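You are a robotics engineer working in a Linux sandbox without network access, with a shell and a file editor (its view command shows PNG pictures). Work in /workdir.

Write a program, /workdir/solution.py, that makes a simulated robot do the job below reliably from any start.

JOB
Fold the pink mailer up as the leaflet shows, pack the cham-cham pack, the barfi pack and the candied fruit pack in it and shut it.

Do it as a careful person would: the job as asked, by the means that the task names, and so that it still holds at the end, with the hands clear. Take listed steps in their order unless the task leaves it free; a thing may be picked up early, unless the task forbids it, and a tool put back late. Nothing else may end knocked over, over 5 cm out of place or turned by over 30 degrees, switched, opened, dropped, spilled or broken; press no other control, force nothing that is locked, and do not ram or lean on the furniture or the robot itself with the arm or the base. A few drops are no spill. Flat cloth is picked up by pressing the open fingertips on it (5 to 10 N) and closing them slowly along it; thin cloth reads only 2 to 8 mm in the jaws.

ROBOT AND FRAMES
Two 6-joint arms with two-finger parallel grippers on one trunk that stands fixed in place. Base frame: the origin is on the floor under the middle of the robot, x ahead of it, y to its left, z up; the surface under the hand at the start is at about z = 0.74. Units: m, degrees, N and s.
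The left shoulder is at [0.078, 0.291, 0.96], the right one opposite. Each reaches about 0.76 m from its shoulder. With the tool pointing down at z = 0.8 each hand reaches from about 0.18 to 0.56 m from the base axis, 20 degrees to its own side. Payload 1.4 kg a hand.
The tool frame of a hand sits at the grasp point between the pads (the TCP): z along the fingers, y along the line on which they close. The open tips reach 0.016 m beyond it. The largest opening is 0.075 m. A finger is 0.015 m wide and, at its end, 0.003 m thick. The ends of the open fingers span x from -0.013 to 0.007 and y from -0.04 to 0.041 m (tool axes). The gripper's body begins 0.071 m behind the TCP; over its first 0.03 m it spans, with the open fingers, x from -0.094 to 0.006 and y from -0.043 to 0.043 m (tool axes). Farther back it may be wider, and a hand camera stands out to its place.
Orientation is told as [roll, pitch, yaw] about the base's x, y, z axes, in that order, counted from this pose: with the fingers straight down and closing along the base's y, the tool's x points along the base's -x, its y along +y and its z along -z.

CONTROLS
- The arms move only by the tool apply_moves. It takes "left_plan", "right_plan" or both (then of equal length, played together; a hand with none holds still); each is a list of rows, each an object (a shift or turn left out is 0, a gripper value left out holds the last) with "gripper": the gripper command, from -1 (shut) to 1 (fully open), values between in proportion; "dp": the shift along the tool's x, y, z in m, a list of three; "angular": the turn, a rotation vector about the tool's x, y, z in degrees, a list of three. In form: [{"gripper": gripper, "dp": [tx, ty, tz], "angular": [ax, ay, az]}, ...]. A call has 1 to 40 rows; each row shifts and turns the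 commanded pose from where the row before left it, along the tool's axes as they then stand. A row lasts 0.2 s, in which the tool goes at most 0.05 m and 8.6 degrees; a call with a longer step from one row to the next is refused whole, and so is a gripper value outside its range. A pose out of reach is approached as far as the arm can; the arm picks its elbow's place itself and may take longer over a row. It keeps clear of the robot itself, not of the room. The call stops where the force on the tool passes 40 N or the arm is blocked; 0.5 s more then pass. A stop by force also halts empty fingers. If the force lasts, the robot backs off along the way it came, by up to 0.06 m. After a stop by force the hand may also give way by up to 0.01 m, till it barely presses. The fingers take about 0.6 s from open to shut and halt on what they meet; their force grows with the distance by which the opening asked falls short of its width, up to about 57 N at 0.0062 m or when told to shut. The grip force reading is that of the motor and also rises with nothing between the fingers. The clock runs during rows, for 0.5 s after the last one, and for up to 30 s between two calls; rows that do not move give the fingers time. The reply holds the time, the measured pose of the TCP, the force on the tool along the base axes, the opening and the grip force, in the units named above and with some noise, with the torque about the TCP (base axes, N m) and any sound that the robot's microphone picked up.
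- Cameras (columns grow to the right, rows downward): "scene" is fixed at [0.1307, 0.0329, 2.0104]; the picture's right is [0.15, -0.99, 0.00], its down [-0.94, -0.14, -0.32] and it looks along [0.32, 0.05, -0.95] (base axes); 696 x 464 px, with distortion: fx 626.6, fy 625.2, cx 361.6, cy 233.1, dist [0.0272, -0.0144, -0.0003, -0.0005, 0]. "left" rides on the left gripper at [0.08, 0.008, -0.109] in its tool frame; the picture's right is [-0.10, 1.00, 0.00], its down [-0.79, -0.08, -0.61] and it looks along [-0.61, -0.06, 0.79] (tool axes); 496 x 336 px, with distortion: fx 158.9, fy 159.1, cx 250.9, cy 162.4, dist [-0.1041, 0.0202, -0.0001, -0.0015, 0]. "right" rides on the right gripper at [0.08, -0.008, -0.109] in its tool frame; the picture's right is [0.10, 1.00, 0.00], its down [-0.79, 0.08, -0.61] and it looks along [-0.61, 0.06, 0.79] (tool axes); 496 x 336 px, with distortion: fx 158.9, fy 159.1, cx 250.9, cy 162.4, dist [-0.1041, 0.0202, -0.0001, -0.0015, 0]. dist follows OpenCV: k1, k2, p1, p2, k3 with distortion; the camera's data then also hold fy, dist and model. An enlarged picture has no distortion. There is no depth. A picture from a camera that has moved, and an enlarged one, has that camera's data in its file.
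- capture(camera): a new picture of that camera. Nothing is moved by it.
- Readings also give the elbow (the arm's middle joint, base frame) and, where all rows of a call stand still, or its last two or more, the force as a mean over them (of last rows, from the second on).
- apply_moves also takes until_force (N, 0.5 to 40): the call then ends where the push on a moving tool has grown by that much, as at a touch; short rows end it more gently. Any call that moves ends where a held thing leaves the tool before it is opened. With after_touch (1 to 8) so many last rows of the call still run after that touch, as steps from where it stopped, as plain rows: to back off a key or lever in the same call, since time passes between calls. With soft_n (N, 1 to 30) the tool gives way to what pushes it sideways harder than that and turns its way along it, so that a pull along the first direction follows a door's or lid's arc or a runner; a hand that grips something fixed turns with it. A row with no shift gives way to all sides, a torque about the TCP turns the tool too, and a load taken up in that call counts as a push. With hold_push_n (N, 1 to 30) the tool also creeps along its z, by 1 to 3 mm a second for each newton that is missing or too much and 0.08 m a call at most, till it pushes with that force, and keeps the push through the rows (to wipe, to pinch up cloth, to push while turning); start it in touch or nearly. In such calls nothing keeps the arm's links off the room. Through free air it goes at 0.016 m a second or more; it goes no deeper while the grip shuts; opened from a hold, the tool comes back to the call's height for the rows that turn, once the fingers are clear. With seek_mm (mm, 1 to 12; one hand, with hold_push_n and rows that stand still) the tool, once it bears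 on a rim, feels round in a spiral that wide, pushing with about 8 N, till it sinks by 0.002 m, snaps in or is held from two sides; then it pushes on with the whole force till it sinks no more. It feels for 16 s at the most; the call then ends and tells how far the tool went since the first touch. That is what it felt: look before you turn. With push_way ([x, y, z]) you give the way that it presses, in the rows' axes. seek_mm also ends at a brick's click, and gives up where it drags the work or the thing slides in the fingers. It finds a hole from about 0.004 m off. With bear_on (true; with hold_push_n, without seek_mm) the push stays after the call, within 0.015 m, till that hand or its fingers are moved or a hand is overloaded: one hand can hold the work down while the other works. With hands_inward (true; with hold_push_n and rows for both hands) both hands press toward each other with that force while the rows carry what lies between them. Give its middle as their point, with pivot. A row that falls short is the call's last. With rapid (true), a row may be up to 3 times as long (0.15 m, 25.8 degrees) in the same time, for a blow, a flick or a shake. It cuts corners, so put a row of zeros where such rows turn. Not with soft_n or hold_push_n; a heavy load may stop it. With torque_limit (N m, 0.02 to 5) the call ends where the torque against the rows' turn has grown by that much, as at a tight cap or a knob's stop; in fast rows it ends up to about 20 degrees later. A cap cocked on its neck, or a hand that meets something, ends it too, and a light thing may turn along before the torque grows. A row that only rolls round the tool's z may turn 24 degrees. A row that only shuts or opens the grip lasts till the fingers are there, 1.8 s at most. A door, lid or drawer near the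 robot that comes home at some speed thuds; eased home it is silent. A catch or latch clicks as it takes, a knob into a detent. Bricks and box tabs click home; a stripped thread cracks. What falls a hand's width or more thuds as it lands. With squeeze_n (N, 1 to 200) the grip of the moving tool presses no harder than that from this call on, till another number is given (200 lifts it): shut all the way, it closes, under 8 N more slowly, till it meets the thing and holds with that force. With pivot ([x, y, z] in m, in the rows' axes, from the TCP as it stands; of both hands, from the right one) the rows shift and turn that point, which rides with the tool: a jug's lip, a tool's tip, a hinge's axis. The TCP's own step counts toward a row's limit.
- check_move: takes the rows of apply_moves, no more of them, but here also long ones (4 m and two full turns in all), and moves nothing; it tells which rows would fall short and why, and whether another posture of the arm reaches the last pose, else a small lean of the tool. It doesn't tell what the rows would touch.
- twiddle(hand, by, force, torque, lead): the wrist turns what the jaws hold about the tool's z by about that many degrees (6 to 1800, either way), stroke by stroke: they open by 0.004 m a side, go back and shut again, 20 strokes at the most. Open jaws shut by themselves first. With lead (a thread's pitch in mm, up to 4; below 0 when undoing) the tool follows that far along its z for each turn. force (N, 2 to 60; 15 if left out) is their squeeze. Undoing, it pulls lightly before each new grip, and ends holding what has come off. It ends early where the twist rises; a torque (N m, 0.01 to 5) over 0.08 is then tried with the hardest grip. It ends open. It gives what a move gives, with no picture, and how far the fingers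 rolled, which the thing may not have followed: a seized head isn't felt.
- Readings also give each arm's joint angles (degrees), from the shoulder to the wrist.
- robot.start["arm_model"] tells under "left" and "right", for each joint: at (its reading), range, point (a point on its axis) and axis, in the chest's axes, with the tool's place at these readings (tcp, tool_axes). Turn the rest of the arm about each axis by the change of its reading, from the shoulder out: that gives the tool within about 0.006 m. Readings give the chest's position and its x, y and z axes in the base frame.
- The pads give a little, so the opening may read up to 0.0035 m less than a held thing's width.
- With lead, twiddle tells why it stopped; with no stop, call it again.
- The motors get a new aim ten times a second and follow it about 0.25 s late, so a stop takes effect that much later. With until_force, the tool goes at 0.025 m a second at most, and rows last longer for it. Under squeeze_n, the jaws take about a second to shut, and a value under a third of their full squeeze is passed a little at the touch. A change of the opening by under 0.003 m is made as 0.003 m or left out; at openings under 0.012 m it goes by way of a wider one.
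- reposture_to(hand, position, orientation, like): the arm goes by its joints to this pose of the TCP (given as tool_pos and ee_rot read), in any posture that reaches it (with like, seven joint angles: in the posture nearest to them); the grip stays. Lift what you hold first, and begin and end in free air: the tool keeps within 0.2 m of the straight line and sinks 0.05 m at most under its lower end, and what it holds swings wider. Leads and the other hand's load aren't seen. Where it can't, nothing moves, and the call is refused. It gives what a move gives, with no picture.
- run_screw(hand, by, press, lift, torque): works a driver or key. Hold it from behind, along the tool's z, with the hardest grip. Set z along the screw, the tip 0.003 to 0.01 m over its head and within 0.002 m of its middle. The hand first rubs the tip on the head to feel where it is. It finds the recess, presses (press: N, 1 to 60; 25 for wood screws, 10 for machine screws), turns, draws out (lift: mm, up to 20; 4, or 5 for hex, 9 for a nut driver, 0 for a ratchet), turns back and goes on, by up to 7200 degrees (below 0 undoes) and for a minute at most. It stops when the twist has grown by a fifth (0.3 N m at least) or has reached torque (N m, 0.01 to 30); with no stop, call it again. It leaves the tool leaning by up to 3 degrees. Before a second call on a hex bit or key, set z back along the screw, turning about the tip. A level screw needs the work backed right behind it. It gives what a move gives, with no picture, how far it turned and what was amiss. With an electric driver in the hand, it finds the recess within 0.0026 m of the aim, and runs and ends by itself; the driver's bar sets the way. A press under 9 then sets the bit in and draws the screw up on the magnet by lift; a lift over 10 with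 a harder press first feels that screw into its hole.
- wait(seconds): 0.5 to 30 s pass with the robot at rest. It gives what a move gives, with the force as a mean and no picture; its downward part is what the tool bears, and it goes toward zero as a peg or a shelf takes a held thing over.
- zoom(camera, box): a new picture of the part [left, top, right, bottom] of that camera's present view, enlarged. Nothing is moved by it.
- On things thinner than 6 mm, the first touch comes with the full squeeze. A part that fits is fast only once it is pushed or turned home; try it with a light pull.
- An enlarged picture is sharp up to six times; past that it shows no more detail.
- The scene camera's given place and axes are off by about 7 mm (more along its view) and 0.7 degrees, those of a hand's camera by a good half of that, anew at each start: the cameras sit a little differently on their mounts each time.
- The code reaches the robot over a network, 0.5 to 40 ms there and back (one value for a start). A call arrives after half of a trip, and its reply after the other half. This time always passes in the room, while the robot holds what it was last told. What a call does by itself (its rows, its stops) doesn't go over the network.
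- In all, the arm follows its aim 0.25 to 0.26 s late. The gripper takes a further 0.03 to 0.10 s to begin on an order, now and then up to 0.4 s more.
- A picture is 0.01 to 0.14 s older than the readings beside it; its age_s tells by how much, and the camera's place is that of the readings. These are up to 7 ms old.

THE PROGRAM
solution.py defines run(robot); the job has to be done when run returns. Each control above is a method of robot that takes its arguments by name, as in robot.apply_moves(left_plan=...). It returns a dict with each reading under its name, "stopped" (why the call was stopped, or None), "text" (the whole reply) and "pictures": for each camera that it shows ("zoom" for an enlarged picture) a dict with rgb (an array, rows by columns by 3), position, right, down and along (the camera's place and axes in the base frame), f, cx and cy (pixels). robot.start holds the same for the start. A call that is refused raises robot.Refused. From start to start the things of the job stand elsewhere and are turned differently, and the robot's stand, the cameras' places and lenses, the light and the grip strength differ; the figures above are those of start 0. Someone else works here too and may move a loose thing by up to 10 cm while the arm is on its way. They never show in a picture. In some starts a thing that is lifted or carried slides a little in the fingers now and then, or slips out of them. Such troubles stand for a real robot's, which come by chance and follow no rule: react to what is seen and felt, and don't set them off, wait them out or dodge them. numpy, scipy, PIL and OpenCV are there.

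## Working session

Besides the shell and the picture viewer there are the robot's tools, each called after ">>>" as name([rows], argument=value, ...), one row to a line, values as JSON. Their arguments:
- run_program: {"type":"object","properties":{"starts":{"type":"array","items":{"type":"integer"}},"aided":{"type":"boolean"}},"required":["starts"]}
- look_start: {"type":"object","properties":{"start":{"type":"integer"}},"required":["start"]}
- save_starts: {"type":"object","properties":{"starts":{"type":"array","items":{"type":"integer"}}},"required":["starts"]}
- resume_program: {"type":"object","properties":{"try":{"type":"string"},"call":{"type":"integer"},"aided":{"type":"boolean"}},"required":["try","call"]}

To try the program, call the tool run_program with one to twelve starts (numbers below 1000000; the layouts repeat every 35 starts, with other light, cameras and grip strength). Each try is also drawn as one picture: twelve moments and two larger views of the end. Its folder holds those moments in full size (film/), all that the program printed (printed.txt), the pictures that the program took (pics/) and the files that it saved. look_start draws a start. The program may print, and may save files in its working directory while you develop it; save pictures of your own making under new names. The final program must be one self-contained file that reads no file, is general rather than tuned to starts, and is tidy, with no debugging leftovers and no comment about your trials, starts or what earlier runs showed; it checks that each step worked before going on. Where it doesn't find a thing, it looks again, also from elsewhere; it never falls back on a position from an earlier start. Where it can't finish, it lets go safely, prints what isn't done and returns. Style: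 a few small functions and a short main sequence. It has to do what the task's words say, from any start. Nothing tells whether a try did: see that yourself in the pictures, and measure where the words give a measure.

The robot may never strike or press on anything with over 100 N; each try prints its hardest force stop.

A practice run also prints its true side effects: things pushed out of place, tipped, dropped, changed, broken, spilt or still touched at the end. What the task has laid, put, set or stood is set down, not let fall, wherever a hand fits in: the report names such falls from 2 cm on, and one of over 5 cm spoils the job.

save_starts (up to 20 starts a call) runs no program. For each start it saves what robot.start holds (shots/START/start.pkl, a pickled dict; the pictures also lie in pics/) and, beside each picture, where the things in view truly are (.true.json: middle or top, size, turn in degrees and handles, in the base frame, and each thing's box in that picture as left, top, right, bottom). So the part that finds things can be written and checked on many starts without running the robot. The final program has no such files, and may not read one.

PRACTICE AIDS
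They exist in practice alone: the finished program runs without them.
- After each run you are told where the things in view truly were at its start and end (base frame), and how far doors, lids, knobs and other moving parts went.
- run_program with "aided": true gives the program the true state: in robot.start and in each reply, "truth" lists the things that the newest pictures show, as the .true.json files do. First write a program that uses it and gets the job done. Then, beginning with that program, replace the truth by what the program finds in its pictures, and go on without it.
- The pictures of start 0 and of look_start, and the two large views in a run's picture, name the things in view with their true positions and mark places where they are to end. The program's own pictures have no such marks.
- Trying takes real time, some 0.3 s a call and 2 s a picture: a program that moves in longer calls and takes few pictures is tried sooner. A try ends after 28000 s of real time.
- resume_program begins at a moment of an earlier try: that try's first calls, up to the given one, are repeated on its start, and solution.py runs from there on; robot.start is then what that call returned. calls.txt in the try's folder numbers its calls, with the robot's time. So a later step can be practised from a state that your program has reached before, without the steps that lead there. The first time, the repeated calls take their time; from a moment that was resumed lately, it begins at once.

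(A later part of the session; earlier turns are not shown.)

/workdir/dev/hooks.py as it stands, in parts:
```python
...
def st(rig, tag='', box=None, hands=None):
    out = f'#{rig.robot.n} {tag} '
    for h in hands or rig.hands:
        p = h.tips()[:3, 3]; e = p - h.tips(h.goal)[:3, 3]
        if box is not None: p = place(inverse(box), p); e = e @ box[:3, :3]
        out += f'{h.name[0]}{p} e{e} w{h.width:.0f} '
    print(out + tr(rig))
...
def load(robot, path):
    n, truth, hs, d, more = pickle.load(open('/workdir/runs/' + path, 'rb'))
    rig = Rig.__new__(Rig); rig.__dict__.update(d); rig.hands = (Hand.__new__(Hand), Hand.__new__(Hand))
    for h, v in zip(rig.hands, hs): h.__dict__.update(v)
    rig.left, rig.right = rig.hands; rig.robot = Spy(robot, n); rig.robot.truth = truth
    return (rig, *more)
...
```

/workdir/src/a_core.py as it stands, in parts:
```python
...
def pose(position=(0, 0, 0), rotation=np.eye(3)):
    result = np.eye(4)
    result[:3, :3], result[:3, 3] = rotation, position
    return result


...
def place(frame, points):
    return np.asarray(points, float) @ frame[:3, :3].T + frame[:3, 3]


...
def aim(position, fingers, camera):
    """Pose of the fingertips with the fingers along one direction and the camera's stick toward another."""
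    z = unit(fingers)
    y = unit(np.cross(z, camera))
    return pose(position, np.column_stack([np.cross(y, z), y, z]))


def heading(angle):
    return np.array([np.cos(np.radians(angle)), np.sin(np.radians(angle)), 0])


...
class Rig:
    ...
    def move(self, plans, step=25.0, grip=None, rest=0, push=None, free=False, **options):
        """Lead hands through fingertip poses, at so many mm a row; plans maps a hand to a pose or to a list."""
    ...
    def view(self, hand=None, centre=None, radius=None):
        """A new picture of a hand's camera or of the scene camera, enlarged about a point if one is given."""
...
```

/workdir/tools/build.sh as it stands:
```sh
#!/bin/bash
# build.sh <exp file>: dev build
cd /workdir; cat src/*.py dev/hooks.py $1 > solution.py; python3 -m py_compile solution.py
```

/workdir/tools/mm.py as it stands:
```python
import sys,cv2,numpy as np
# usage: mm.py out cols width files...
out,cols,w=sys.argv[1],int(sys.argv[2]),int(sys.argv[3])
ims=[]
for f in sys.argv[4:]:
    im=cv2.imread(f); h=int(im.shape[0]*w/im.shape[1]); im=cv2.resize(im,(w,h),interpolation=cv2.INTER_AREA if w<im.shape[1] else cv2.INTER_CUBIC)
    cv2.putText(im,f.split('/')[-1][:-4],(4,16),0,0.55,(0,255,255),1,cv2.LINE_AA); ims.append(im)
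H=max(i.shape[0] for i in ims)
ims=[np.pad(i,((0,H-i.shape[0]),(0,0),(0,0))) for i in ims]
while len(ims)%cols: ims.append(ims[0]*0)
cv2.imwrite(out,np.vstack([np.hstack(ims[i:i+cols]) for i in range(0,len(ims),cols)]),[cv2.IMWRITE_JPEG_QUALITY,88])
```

View /workdir/view/a.jpg

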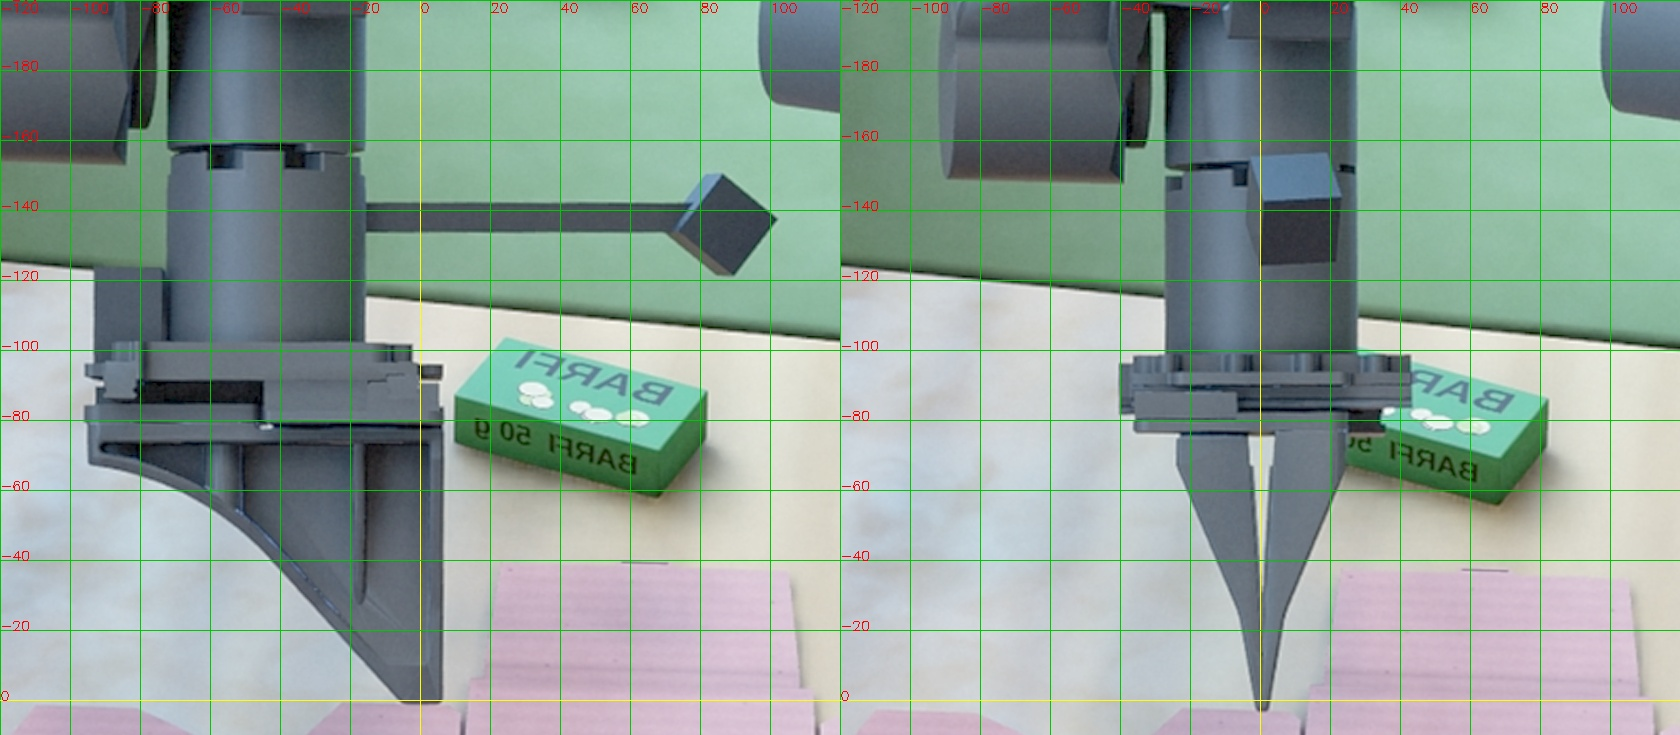

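```bash
cd /workdir
cat >> dev/hooks.py <<'E'
def tilt(deg, az):
    return -Z*np.cos(np.radians(deg)) + heading(az)*np.sin(np.radians(deg))
def lower(p, fingers, cam, w):
    T = aim(p, fingers, cam)
    return T @ pose(np.sign(T[2, 1]) * w / 2 * Y)
E
cat > dev/e5.py <<'E'
def exp(robot):
    rig,B=load(robot,'008_start34/ck_cal.pkl'); L,R=rig.hands
    hold=lambda z: B@aim([-40,0,z],tilt(15,0),-Y)
    w=30
    f=lambda u,z,v=25,t=55: B@lower([u,v,z],tilt(t,180),-Y,w)
    rig.move({L:hold(40),R:f(225,50)},grip={L:0,R:w},free=True); st(rig,'up',B)
    rig.move({L:hold(3),R:f(222,0)},step=8,push={L:-15*Z,R:-6*Z}); rig.view(R); st(rig,'down',B)
    for u,z in((214,0),(208,0),(203,0),(198,0),(198,8),(198,14),(196,20),(190,25),(180,20)):
        rig.move({R:f(u,z)},step=3,push={R:-6*Z*(z==0)}); st(rig,f'{u} {z}',B,[R])
        if z in(14,): rig.view(R,place(B,[200,0,10]),60)
    rig.view(None,place(B,[120,0,30]),130)
E
tools/build.sh dev/e5.py
```

```text
(no output)
```

>>> resume_program(try="008_start34", call=29, aided=true)

```text
start 34: the program ran to its end; ended at 46 s after 14 calls; force stops 0; side effects: sweet box is still touched; picture: runs/010_start34/film.png
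truly, at the start (base frame, m): pink mailer middle [0.412, -0.018, 0.741], turned -97.0 degrees; cham-cham pack middle [0.368, -0.308, 0.752], turned -166.0 degrees; pink mailer inside top [0.416, -0.018, 0.743], turned -97.0 degrees; barfi pack middle [0.47, 0.261, 0.75], turned 16.0 degrees; candied fruit pack middle [0.538, -0.327, 0.75], turned 36.0 degrees; pink mailer left front ear middle [0.347, 0.099, 0.741], turned to -0.0 degrees (shut 90.0, open 0.0); pink mailer front wall middle [0.333, -0.007, 0.741], turned to 0.0 degrees (shut 90.0, open 0.0); pink mailer left outer wall middle [0.427, 0.099, 0.741], turned to -0.0 degrees (shut 90.0, open 0.0); pink mailer left wall top middle [0.431, 0.131, 0.741], turned to -0.0 degrees (shut 90.0, open 0.0); pink mailer left inner wall middle [0.435, 0.162, 0.741], turned to -0.0 degrees (shut 90.0, open 0.0); pink mailer right front ear middle [0.321, -0.114, 0.741], turned to -0.0 degrees (shut 90.0, open 0.0); pink mailer left back ear middle [0.504, 0.079, 0.741], turned to 0.0 degrees (shut 90.0, open 0.0); pink mailer right inner wall middle [0.39, -0.197, 0.741], turned to -0.0 degrees (shut 90.0, open 0.0); pink mailer right wall top middle [0.394, -0.166, 0.741], turned to -0.0 degrees (shut 90.0, open 0.0); pink mailer right outer wall middle [0.398, -0.134, 0.741], turned to -0.0 degrees (shut 90.0, open 0.0); pink mailer back wall middle [0.492, -0.028, 0.741], turned to -0.0 degrees (shut 90.0, open 0.0)
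truly, at the end (base frame, m): pink mailer middle [0.412, -0.018, 0.741], turned -97.0 degrees; cham-cham pack middle [0.37, -0.302, 0.752], turned -166.0 degrees; pink mailer inside top [0.416, -0.018, 0.743], turned -97.0 degrees; barfi pack middle [0.47, 0.261, 0.75], turned 16.0 degrees; candied fruit pack middle [0.538, -0.327, 0.75], turned 36.0 degrees; pink mailer right inner wall middle [0.39, -0.198, 0.741], turned to -0.0 degrees (shut 90.0, open 0.0); pink mailer right wall top middle [0.394, -0.166, 0.742], turned to -0.0 degrees (shut 90.0, open 0.0); pink mailer left outer wall middle [0.427, 0.099, 0.741], turned to 0.0 degrees (shut 90.0, open 0.0); pink mailer right outer wall middle [0.398, -0.134, 0.741], turned to 0.0 degrees (shut 90.0, open 0.0); pink mailer front wall middle [0.333, -0.008, 0.742], turned to 0.0 degrees (shut 90.0, open 0.0); pink mailer back wall middle [0.493, -0.028, 0.741], turned to 0.0 degrees (shut 90.0, open 0.0); pink mailer right back ear middle [0.477, -0.134, 0.742], turned to 0.0 degrees (shut 90.0, open 0.0); pink mailer left front ear middle [0.347, 0.099, 0.742], turned to 0.0 degrees (shut 90.0, open 0.0); pink mailer left back ear middle [0.504, 0.079, 0.742], turned to 0.0 degrees (shut 90.0, open 0.0); pink mailer left wall top middle [0.431, 0.131, 0.741], turned to -0.0 degrees (shut 90.0, open 0.0); pink mailer right front ear middle [0.321, -0.114, 0.742], turned to 0.0 degrees (shut 90.0, open 0.0)
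truly, parts that move: pink mailer left front ear turns from 90 (shut) to 0 (open) degrees: -0 at the start, -0 to -0 on the way, 0 at the end; pink mailer front wall turns from 90 (shut) to 0 (open) degrees: 0 at the start, 0 to 0 on the way, 0 at the end; pink mailer left outer wall turns from 90 (shut) to 0 (open) degrees: -0 at the start, -0 to -0 on the way, 0 at the end; pink mailer left wall top turns from 90 (shut) to 0 (open) degrees: -0 at the start, -0 to -0 on the way, -0 at the end; pink mailer left inner wall turns from 90 (shut) to 0 (open) degrees: -0 at the start, -0 to -0 on the way, -0 at the end; pink mailer right front ear turns from 90 (shut) to 0 (open) degrees: -0 at the start, -0 to -0 on the way, 0 at the end; pink mailer left back ear turns from 90 (shut) to 0 (open) degrees: 0 at the start, 0 to 0 on the way, 0 at the end; pink mailer right inner wall turns from 90 (shut) to 0 (open) degrees: -0 at the start, -0 to -0 on the way, -0 at the end
```

```bash
cd /workdir; cat > tools/last.sh <<'E'
#!/bin/bash
# last.sh [cols width first]: log of the last run and a montage of its pictures
cd /workdir; R=$(ls -d runs/* | tail -1); echo $R; cat $R/log.txt
[ -n "$1" ] && python3 tools/mm.py view/a.jpg $1 $2 $(ls $R/pics/*.png | grep -v '/000_' | tail -n ${3:-12})
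exit 0
E
chmod +x tools/last.sh; tools/last.sh 3 500 3
```

```text
runs/010_start34
#30 up l[-38.3   0.9  40.6] e[1.7 0.9 0.6] w0 r[215.2  25.2  62.7] e[-1.2  0.2  0.4] w30 [412 -18 741 y-97 t0] ri-0 lo-0 B-0 F0 rt-0 lbe0 lfe-0 lt-0 ro-0 li-0 rbe0
#32 down l[-38.7  -1.6   4.1] e[ 1.3 -1.6  1.1] w0 r[208.6  25.7  26.4] e[-4.8  0.7 14.1] w30 [412 -18 741 y-97 t0] ri-0 lo0 rt-0 F0 B-0 lfe0 lbe0 lt-0 ro0 rbe0 li-0
#33 214 0 r[203.8  27.9  26.9] e[-1.6  2.9 14.6] w30 [412 -18 741 y-97 t0] ri-0 lo0 rt-0 F0 B-0 lfe0 lbe0 lt-0 ro0 rbe0 li-0
#34 208 0 r[198.2  26.9  25.8] e[-1.2  1.9 13.5] w30 [412 -18 741 y-97 t0] ri-0 rt-0 lo0 F0 B-0 lfe0 ro0 lbe0 lt-0 rbe0 li-0
#35 203 0 r[191.9  27.1  24.3] e[-2.5  2.1 12. ] w30 [412 -18 741 y-97 t0] ri-0 rt-0 lo0 F0 B-0 ro0 lfe0 lbe0 lt-0 rbe0 li-0
#36 198 0 r[188.1  27.8  23.8] e[-1.3  2.8 11.6] w30 [412 -18 741 y-97 t0] ri-0 rt-0 lo0 F0 B-0 ro0 lfe0 lbe0 lt-0 rbe0 li-0
#37 198 8 r[186.8  24.3  25. ] e[-2.6 -0.6  4.7] w30 [412 -18 741 y-97 t0] ri-0 rt-0 lo0 ro0 F0 B-0 lfe0 lbe0 lt-0 rbe0 li-0
#38 198 14 r[186.4  25.6  29.9] e[-3.   0.6  3.6] w30 [412 -18 741 y-97 t0] ri-0 rt-0 lo0 F0 ro0 B-0 lfe0 lbe0 lt-0 rbe0 li-0
#40 196 20 r[185.5  25.3  35.5] e[-1.9  0.3  3.2] w30 [412 -18 741 y-97 t0] ri-0 rt-0 lo0 F0 B0 ro0 lfe0 lbe0 lt-0 rbe0 li-0
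#41 190 25 r[179.   26.2  41.4] e[-2.4  1.2  4.1] w30 [412 -18 741 y-97 t0] ri-0 rt-0 lo0 F0 ro0 B0 lfe0 lbe0 lt-0 rbe0 li-0
#42 180 20 r[169.1  21.2  34.6] e[-2.3 -3.8  2.4] w30 [412 -18 741 y-97 t0] ri-0 rt-0 lo0 ro0 F0 B0 rbe0 lfe0 lbe0 lt-0 rfe0
real 24.5 cpu 0.74
```

View /workdir/view/a.jpg

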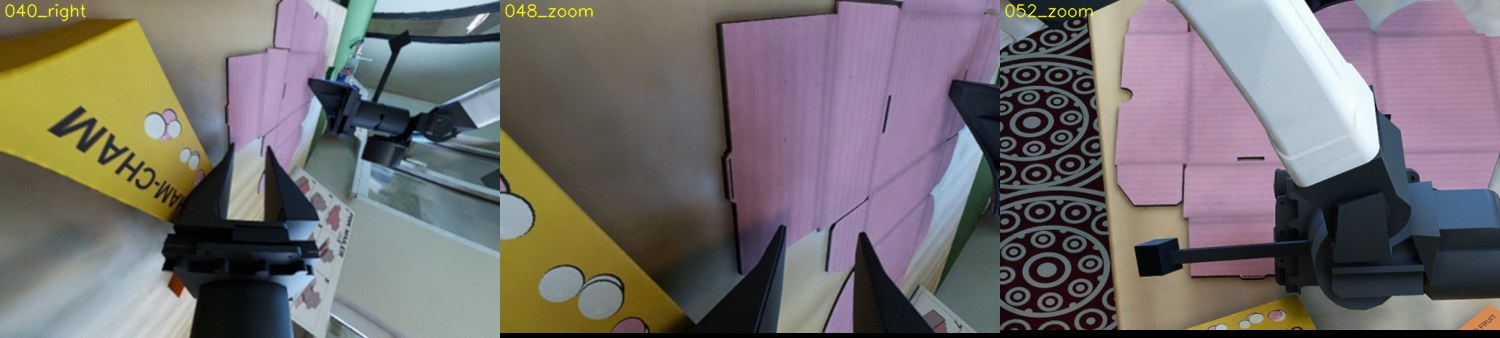

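```bash
cd /workdir; sed -i 's/v=25,t=55/v=25,t=40/' dev/e5.py; tools/build.sh dev/e5.py
```

```text
(no output)
```

>>> resume_program(try="008_start34", call=29, aided=true)

```text
start 34: the program ran to its end; ended at 46 s after 14 calls; force stops 0; side effects: sweet box is still touched; picture: runs/011_start34/film.png
truly, at the start (base frame, m): pink mailer middle [0.412, -0.018, 0.741], turned -97.0 degrees; cham-cham pack middle [0.368, -0.308, 0.752], turned -166.0 degrees; pink mailer inside top [0.416, -0.018, 0.743], turned -97.0 degrees; barfi pack middle [0.47, 0.261, 0.75], turned 16.0 degrees; candied fruit pack middle [0.538, -0.327, 0.75], turned 36.0 degrees; pink mailer left front ear middle [0.347, 0.099, 0.741], turned to -0.0 degrees (shut 90.0, open 0.0); pink mailer front wall middle [0.333, -0.007, 0.741], turned to 0.0 degrees (shut 90.0, open 0.0); pink mailer left outer wall middle [0.427, 0.099, 0.741], turned to -0.0 degrees (shut 90.0, open 0.0); pink mailer left wall top middle [0.431, 0.131, 0.741], turned to -0.0 degrees (shut 90.0, open 0.0); pink mailer left inner wall middle [0.435, 0.162, 0.741], turned to -0.0 degrees (shut 90.0, open 0.0); pink mailer right front ear middle [0.321, -0.114, 0.741], turned to -0.0 degrees (shut 90.0, open 0.0); pink mailer left back ear middle [0.504, 0.079, 0.741], turned to 0.0 degrees (shut 90.0, open 0.0); pink mailer right inner wall middle [0.39, -0.197, 0.741], turned to -0.0 degrees (shut 90.0, open 0.0); pink mailer right wall top middle [0.394, -0.166, 0.741], turned to -0.0 degrees (shut 90.0, open 0.0); pink mailer right outer wall middle [0.398, -0.134, 0.741], turned to -0.0 degrees (shut 90.0, open 0.0); pink mailer back wall middle [0.492, -0.028, 0.741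], turned to -0.0 degrees (shut 90.0, open 0.0)
truly, at the end (base frame, m): pink mailer middle [0.413, -0.017, 0.741], turned -97.0 degrees; cham-cham pack middle [0.368, -0.308, 0.752], turned -166.0 degrees; pink mailer inside top [0.417, -0.017, 0.743], turned -97.0 degrees; barfi pack middle [0.47, 0.261, 0.75], turned 16.0 degrees; candied fruit pack middle [0.538, -0.327, 0.75], turned 36.0 degrees; pink mailer right inner wall middle [0.391, -0.196, 0.743], turned to 0.5 degrees (shut 90.0, open 0.0); pink mailer right wall top middle [0.395, -0.165, 0.742], turned to 0.6 degrees (shut 90.0, open 0.0); pink mailer left outer wall middle [0.427, 0.1, 0.742], turned to 0.0 degrees (shut 90.0, open 0.0); pink mailer right outer wall middle [0.399, -0.133, 0.742], turned to 0.8 degrees (shut 90.0, open 0.0); pink mailer back wall middle [0.493, -0.026, 0.741], turned to 0.0 degrees (shut 90.0, open 0.0); pink mailer front wall middle [0.333, -0.007, 0.742], turned to 0.0 degrees (shut 90.0, open 0.0); pink mailer right back ear middle [0.478, -0.133, 0.742], turned to 0.0 degrees (shut 90.0, open 0.0); pink mailer left back ear middle [0.504, 0.08, 0.742], turned to 0.0 degrees (shut 90.0, open 0.0); pink mailer left front ear middle [0.347, 0.1, 0.742], turned to 0.0 degrees (shut 90.0, open 0.0); pink mailer left wall top middle [0.431, 0.132, 0.742], turned to -0.0 degrees (shut 90.0, open 0.0); pink mailer right front ear middle [0.321, -0.114, 0.742], turned to 0.0 degrees (shut 90.0, open 0.0)
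truly, parts that move: pink mailer left front ear turns from 90 (shut) to 0 (open) degrees: -0 at the start, -0 to -0 on the way, 0 at the end; pink mailer front wall turns from 90 (shut) to 0 (open) degrees: 0 at the start, 0 to 0 on the way, 0 at the end; pink mailer left outer wall turns from 90 (shut) to 0 (open) degrees: -0 at the start, -0 to -0 on the way, 0 at the end; pink mailer left wall top turns from 90 (shut) to 0 (open) degrees: -0 at the start, -0 to -0 on the way, -0 at the end; pink mailer left inner wall turns from 90 (shut) to 0 (open) degrees: -0 at the start, -0 to -0 on the way, -0 at the end; pink mailer right front ear turns from 90 (shut) to 0 (open) degrees: -0 at the start, -0 to -0 on the way, 0 at the end; pink mailer left back ear turns from 90 (shut) to 0 (open) degrees: 0 at the start, 0 to 0 on the way, 0 at the end; pink mailer right inner wall turns from 90 (shut) to 0 (open) degrees: -0 at the start, -0 to 0.5 on the way, 0.5 at the end
```

```bash
cd /workdir; tools/last.sh 3 500 3
```

```text
runs/011_start34
#30 up l[-39.1   1.   40. ] e[ 0.9  1.  -0. ] w0 r[212.4  24.1  60.1] e[-1.1 -0.9  0.5] w30 [412 -18 741 y-97 t0] ri-0 lo-0 B-0 rt-0 F0 lbe0 lfe-0 lt-0 ro-0 rbe0 li-0
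#32 down l[-37.9  -0.4   4.2] e[ 2.1 -0.4  1.2] w0 r[207.4  25.   12.3] e[-3.1 -0.   2.6] w30 [412 -18 741 y-97 t0] ri-0 rt-0 lo0 F0 B-0 lbe0 lfe0 ro0 lt-0 rbe0 li-0
#33 214 0 r[202.4  26.3  12.8] e[-0.2  1.3  3.1] w30 [412 -18 741 y-97 t0] ri-0 rt-0 lo0 F0 B-0 ro0 lbe0 lfe0 lt-0 rbe0 li-0
#34 208 0 r[200.   27.5  12.5] e[3.5 2.6 2.9] w30 [412 -18 741 y-97 t0] ri-0 rt-0 lo0 F0 B-0 ro0 lbe0 lfe0 lt-0 rbe0 li-0
#35 203 0 r[196.5  28.6  12.6] e[5.  3.6 3. ] w30 [413 -17 741 y-97 t0] ri-0 rt-0 lo0 F0 B0 ro0 lbe0 lfe0 lt-0 rbe0 li-0
#36 198 0 r[194.8  29.3  12.5] e[8.3 4.4 2.8] w30 [413 -17 741 y-97 t0] ri0 rt0 lo0 B0 F0 ro0 lbe0 lfe0 lt-0 rbe0 li-0
#37 198 8 r[194.6  26.2  14. ] e[ 8.1  1.2 -3.6] w30 [413 -16 741 y-97 t0] ri0 rt0 lo0 B0 F0 ro0 lbe0 lfe0 lt-0 rbe0 li-0
#38 198 14 r[188.6  23.2  20.9] e[ 2.1 -1.7 -2.7] w30 [413 -16 741 y-97 t0] ri0 rt1 lo0 ro1 B0 F0 lbe0 lfe0 lt-0 rbe0 li-0
#40 196 20 r[186.3  23.8  26.6] e[ 1.8 -1.2 -3. ] w30 [413 -16 741 y-97 t0] ri0 rt1 lo0 ro1 B0 F0 lbe0 lfe0 lt-0 rbe0 li-0
#41 190 25 r[179.9  25.8  34.2] e[ 1.4  0.8 -0.5] w30 [413 -17 741 y-97 t0] ri0 rt1 lo0 ro1 B0 F0 lbe0 lfe0 rbe0 lt-0 li-0
#42 180 20 r[170.9  24.6  28.5] e[ 2.4 -0.4 -1.1] w30 [413 -17 741 y-97 t0] ri0 rt1 lo0 ro1 B0 F0 rbe0 lbe0 lfe0 lt-0 rfe0
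real 24.49 cpu 0.67
```

```bash
cd /workdir; ls; ls src dev tools runs; cat src/a_core.py
```

```text
__pycache__
dev
pics
runs
shots
solution.py
src
start0
tools
view
dev:
e1.py
e2.py
e3.py
e4.py
e5.py
hooks.py
kin.py
lib0.py

runs:
003_start0
004_start34
005_start20
005_start34
005_start8
006_start19
006_start34
007_start14
008_start34
009_start34
010_start34
011_start34

src:
a_core.py
b_model.py
c_calib.py

tools:
a1.py
a2.py
build.sh
geo.py
hp.py
last.sh
mm.py
mont.py
rect.py
summ.py
"""Fold the pink mailer, pack the three packs in it and shut it.

Lengths are in millimetres and angles in degrees. A pose is a 4 x 4 matrix. The mailer's own frame has its
origin under the middle of its floor, u along the long side, v toward the lid and z up.
"""
import cv2
import numpy as np
from scipy.ndimage import map_coordinates
from scipy.optimize import least_squares
from scipy.spatial.transform import Rotation

TABLE = 740.0
CARD = 3.0
TIP = 16.0
JOINTS = [0, 1, 3, 4, 5, 6]
X, Y, Z = np.eye(3)


class Failed(Exception):
    """A step did not work out."""


# ---------------------------------------------------------------- poses

def rot(vector):
    return cv2.Rodrigues(np.radians(np.asarray(vector, float)))[0]


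def rot_vector(matrix):
    return np.degrees(Rotation.from_matrix(matrix[:3, :3]).as_rotvec())


def pose(position=(0, 0, 0), rotation=np.eye(3)):
    result = np.eye(4)
    result[:3, :3], result[:3, 3] = rotation, position
    return result


def turn_about(point, vector):
    rotation = rot(vector)
    return pose(point - rotation @ point, rotation)


def nudge(six):
    return pose(six[:3], rot(six[3:]))


def inverse(frame):
    return pose(-frame[:3, :3].T @ frame[:3, 3], frame[:3, :3].T)


def place(frame, points):
    return np.asarray(points, float) @ frame[:3, :3].T + frame[:3, 3]


def unit(vector):
    vector = np.asarray(vector, float)
    return vector / (np.linalg.norm(vector, axis=-1, keepdims=True) + 1e-12)


def blend(a, b, share):
    return pose(a[:3, 3] + share * (b[:3, 3] - a[:3, 3]),
                rot(share * rot_vector(b[:3, :3] @ a[:3, :3].T)) @ a[:3, :3])


def aim(position, fingers, camera):
    """Pose of the fingertips with the fingers along one direction and the camera's stick toward another."""
    z = unit(fingers)
    y = unit(np.cross(z, camera))
    return pose(position, np.column_stack([np.cross(y, z), y, z]))


def heading(angle):
    return np.array([np.cos(np.radians(angle)), np.sin(np.radians(angle)), 0])


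def wrap(angle):
    return (angle + 180) % 360 - 180


def gap(a, b):
    return np.linalg.norm(a[:3, 3] - b[:3, 3]), np.linalg.norm(rot_vector(a[:3, :3] @ b[:3, :3].T))


# ---------------------------------------------------------------- arms

class Hand:
    """One arm: its kinematics, its calibration and what it was last told."""

    def __init__(self, start, name):
        model = start["arm_model"][name]
        chest = np.array(start["chest position"])
        self.name, self.side = name, 1 if name == "left" else -1
        self.zero, self.range = np.array(model["at"])[JOINTS], np.array(model["range"])[JOINTS]
        self.points = 1000 * (np.array(model["point"])[JOINTS] + chest)
        self.axes = unit(np.array(model["axis"])[JOINTS])
        self.tool = pose(1000 * (model["tcp"] + chest), Rotation.from_matrix(np.array(model["tool_axes"]).T).as_matrix())
        self.offsets, self.base = np.zeros(6), np.eye(4)
        self.lead, self.doubt, self.grip = np.zeros(6), 0.5, 1.0
        self.read(start)
        self.goal, self.command = self.q.copy(), self.reading
        self.mount = inverse(self.tips()) @ camera_pose(start["pictures"][name])

    def read(self, reply):
        rotation = Rotation.from_euler("xyz", reply[self.name + "_ee_rot"], degrees=True).as_matrix()
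        self.reading = pose(1000 * np.array(reply[self.name + "_tool_pos"]), rotation @ np.diag([-1, 1, -1]))
        self.q = self.solve(self.reading, np.array(reply[self.name + "_joint angles"])[JOINTS])[0]
        self.width = 1000 * reply[self.name + "_gripper_width"]
        self.force = np.array(reply[self.name + "_ft_force"])

    def chain(self, q):
        """Tool pose, joint points and joint axes as the motors reckon them."""
        frame, points, axes = np.eye(4), [], []
        for point, axis, angle in zip(self.points, self.axes, q - self.zero):
            points.append(place(frame, point))
            axes.append(frame[:3, :3] @ axis)
            frame = frame @ turn_about(point, axis * angle)
        return frame @ self.tool, np.array(points), np.array(axes)

    def solve(self, target, q):
        """Joint angles for a tool pose, and by how much they miss it."""
        for _ in range(30):
            tool, points, axes = self.chain(q)
            error = np.r_[target[:3, 3] - tool[:3, 3], 2 * rot_vector(target[:3, :3] @ tool[:3, :3].T)]
            if np.abs(error).max() < 0.02:
                break
            jacobian = np.vstack([np.radians(np.cross(axes, tool[:3, 3] - points)).T, 2 * axes.T])
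            step = np.linalg.solve(jacobian.T @ jacobian + 0.02 * np.eye(6), jacobian.T @ error)
            q = np.clip(q + step / max(1, np.abs(step).max() / 25), *self.range.T)
        return q, np.linalg.norm(error)

    def tips(self, q=None):
        """True pose of the point between the fingertips."""
        return self.base @ self.chain((self.q if q is None else q) + self.offsets)[0] @ pose(TIP * Z)

    def joints_for(self, tips, q):
        q, miss = self.solve(inverse(self.base) @ tips @ pose(-TIP * Z), q + self.offsets)
        return q - self.offsets, miss

    def friction(self, q):
        """How far each joint trails its aim."""
        points = self.chain(q)[1]
        reach = np.linalg.norm((points[4] - points[0])[:2])
        return np.array([0.31, 0.25 + reach / 700, 0.42, 0.2, 0.48, 0.43])

    def commands(self, path, push):
        """Tool poses to command so that the soft joints follow a path of fingertip poses."""
        result, q, lead = [], self.goal, self.lead
        for target in path:
            new, miss = self.joints_for(target, q)
            if miss > 6:
                raise Failed(f"the {self.name} hand cannot reach {target[:3, 3].round()}")
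            lead, q = np.clip(lead + (new - q) / 0.12, -1, 1), new
            aimed = np.clip(q + lead * self.friction(q) - SAG, *self.range.T)
            result.append((pose(push) @ self.chain(aimed)[0], q, lead))
        return result

    def resync(self):
        """After a move through free air, correct the record of the commanded pose by where the arm came to rest."""
        implied = self.chain(self.q + self.lead * self.friction(self.q) - SAG)[0]
        self.command = blend(self.command, implied, self.doubt)
        self.doubt = max(0.15, self.doubt / (1 + self.doubt))


SAG = np.array([0, 0.05, 0.3, 0.1, 0, 0])


def camera_pose(picture):
    axes = np.column_stack([picture["right"], picture["down"], picture["along"]])
    return pose(1000 * np.array(picture["position"]), Rotation.from_matrix(axes).as_matrix())


def row_between(a, b):
    step = inverse(a) @ b
    return {"dp": (step[:3, 3] / 1000).tolist(), "angular": rot_vector(step).tolist()}


class Rig:
    """The robot with both hands and its cameras."""

    def __init__(self, robot):
        self.robot = robot
        self.left, self.right = self.hands = Hand(robot.start, "left"), Hand(robot.start, "right")
        self.scene = camera_pose(robot.start["pictures"]["scene"])
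        self.lenses = {name: {k: v for k, v in p.items() if k != "rgb"} for name, p in robot.start["pictures"].items()}
        self.reply = None

    def move(self, plans, step=25.0, grip=None, rest=0, push=None, free=False, **options):
        """Lead hands through fingertip poses, at so many mm a row; plans maps a hand to a pose or to a list."""
        plans = {h: [h.tips(h.goal)] + (list(p) if isinstance(p, list) else [p]) for h, p in plans.items()}
        length = max(map(len, plans.values()))
        plans = {h: p + p[-1:] * (length - len(p)) for h, p in plans.items()}
        paths = {h: [] for h in plans}
        for i in range(1, length):
            gaps = np.array([gap(p[i - 1], p[i]) for p in plans.values()]).max(0)
            count = max(1, int(np.ceil(max(gaps[0] / step, gaps[1] / min(7, step)) - 0.01)))
            for hand, p in plans.items():
                paths[hand] += [blend(p[i - 1], p[i], (k + 1) / count) for k in range(count)]
        for hand, opening in (grip or {}).items():
            hand.grip = opening / 37.5 - 1
        commands = {h: h.commands(p + p[-1:] * rest, (push or {}).get(h, np.zeros(3))) for h, p in paths.items()}
        done = self.play(self.in_short_rows(commands), **options)
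        if done and free:
            for hand in plans:
                hand.resync()
        return done

    @staticmethod
    def in_short_rows(commands):
        rows = {hand: [] for hand in commands}
        last = {hand: hand.command for hand in commands}
        for steps in zip(*commands.values()):
            gaps = np.array([gap(last[hand], s[0]) for hand, s in zip(commands, steps)]).max(0)
            count = int(max(gaps[0] / 48, gaps[1] / 8.3)) + 1
            for hand, (target, q, lead) in zip(commands, steps):
                rows[hand] += [(blend(last[hand], target, (k + 1) / count), q, lead) for k in range(count)]
                last[hand] = target
        return rows

    def play(self, rows, **options):
        """Send the rows; returns False if the robot stopped them."""
        for first in range(0, len(next(iter(rows.values()))), 40):
            plans = {}
            for hand, steps in rows.items():
                part = steps[first:first + 40]
                poses = [hand.command] + [s[0] for s in part]
                plans[hand.name + "_plan"] = [dict(row_between(a, b), gripper=hand.grip) for a, b in zip(poses, poses[1:])]
                hand.command, hand.goal, hand.lead = part[-1]
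            self.reply = self.robot.apply_moves(**plans, **options)
            for hand in self.hands:
                hand.read(self.reply)
            short = [hand for hand in rows if self.reply["stopped"] or f"{hand.name} hand out of reach" in self.reply["text"]]
            for hand in short:
                hand.command, hand.goal, hand.lead, hand.doubt = hand.reading, hand.q, np.zeros(6), 1.0
            if short:
                return False
        return True

    def view(self, hand=None, centre=None, radius=None):
        """A new picture of a hand's camera or of the scene camera, enlarged about a point if one is given."""
        name = hand.name if hand else "scene"
        frame = hand.tips() @ hand.mount if hand else self.scene
        if centre is None:
            return View(self.robot.capture(camera=name)["pictures"][name], frame, hand)
        lens = self.lenses[name]
        size = np.array([696, 464] if hand is None else [496, 336])
        half = np.minimum(size / size[1] * radius * lens["f"] / np.linalg.norm(centre - frame[:3, 3]), size / 2)
        middle = np.clip(project(lens, frame, [centre])[0], half, size - half)
        box = [int(b) for b in np.r_[middle - half, middle + half]]
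        return View(self.robot.zoom(camera=name, box=box)["pictures"]["zoom"], frame, hand)


# ---------------------------------------------------------------- pictures

def project(lens, frame, points):
    local = place(inverse(frame), points)
    x, y = (local[..., i] / np.maximum(local[..., 2], 1) for i in (0, 1))
    if "dist" in lens:
        k1, k2, p1, p2 = lens["dist"][:4]
        r = np.minimum(x * x + y * y, 9)
        f = 1 + k1 * r + k2 * r * r
        x, y = x * f + 2 * p1 * x * y + p2 * (r + 2 * x * x), y * f + p1 * (r + 2 * y * y) + 2 * p2 * x * y
    return np.stack([lens["cx"] + lens["f"] * x, lens["cy"] + lens.get("fy", lens["f"]) * y], -1)


class View:
    """A picture with the pose of its camera."""

    def __init__(self, picture, frame, hand=None):
        self.lens = {k: v for k, v in picture.items() if k != "rgb"}
        self.frame, self.hand = frame, hand
        self.q = None if hand is None else hand.q.copy()
        self.rgb = np.asarray(picture["rgb"])[..., :3]

    def project(self, points, frame=None):
        return project(self.lens, self.frame if frame is None else frame, points)

    def sample(self, pixels, blur=0.6):
        """Colours at pixels; NaN outside the picture."""
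        image = cv2.GaussianBlur(self.rgb.astype(np.float32), (0, 0), blur)
        where = [pixels[..., 1], pixels[..., 0]]
        return np.stack([map_coordinates(image[..., i], where, order=1, cval=np.nan) for i in range(3)], -1)


def magenta(colours):
    return (colours[..., 0] + colours[..., 2]) / 2 - colours[..., 1]


def pinkness(colours):
    return magenta(colours) / (colours.mean(-1) + 25)
```

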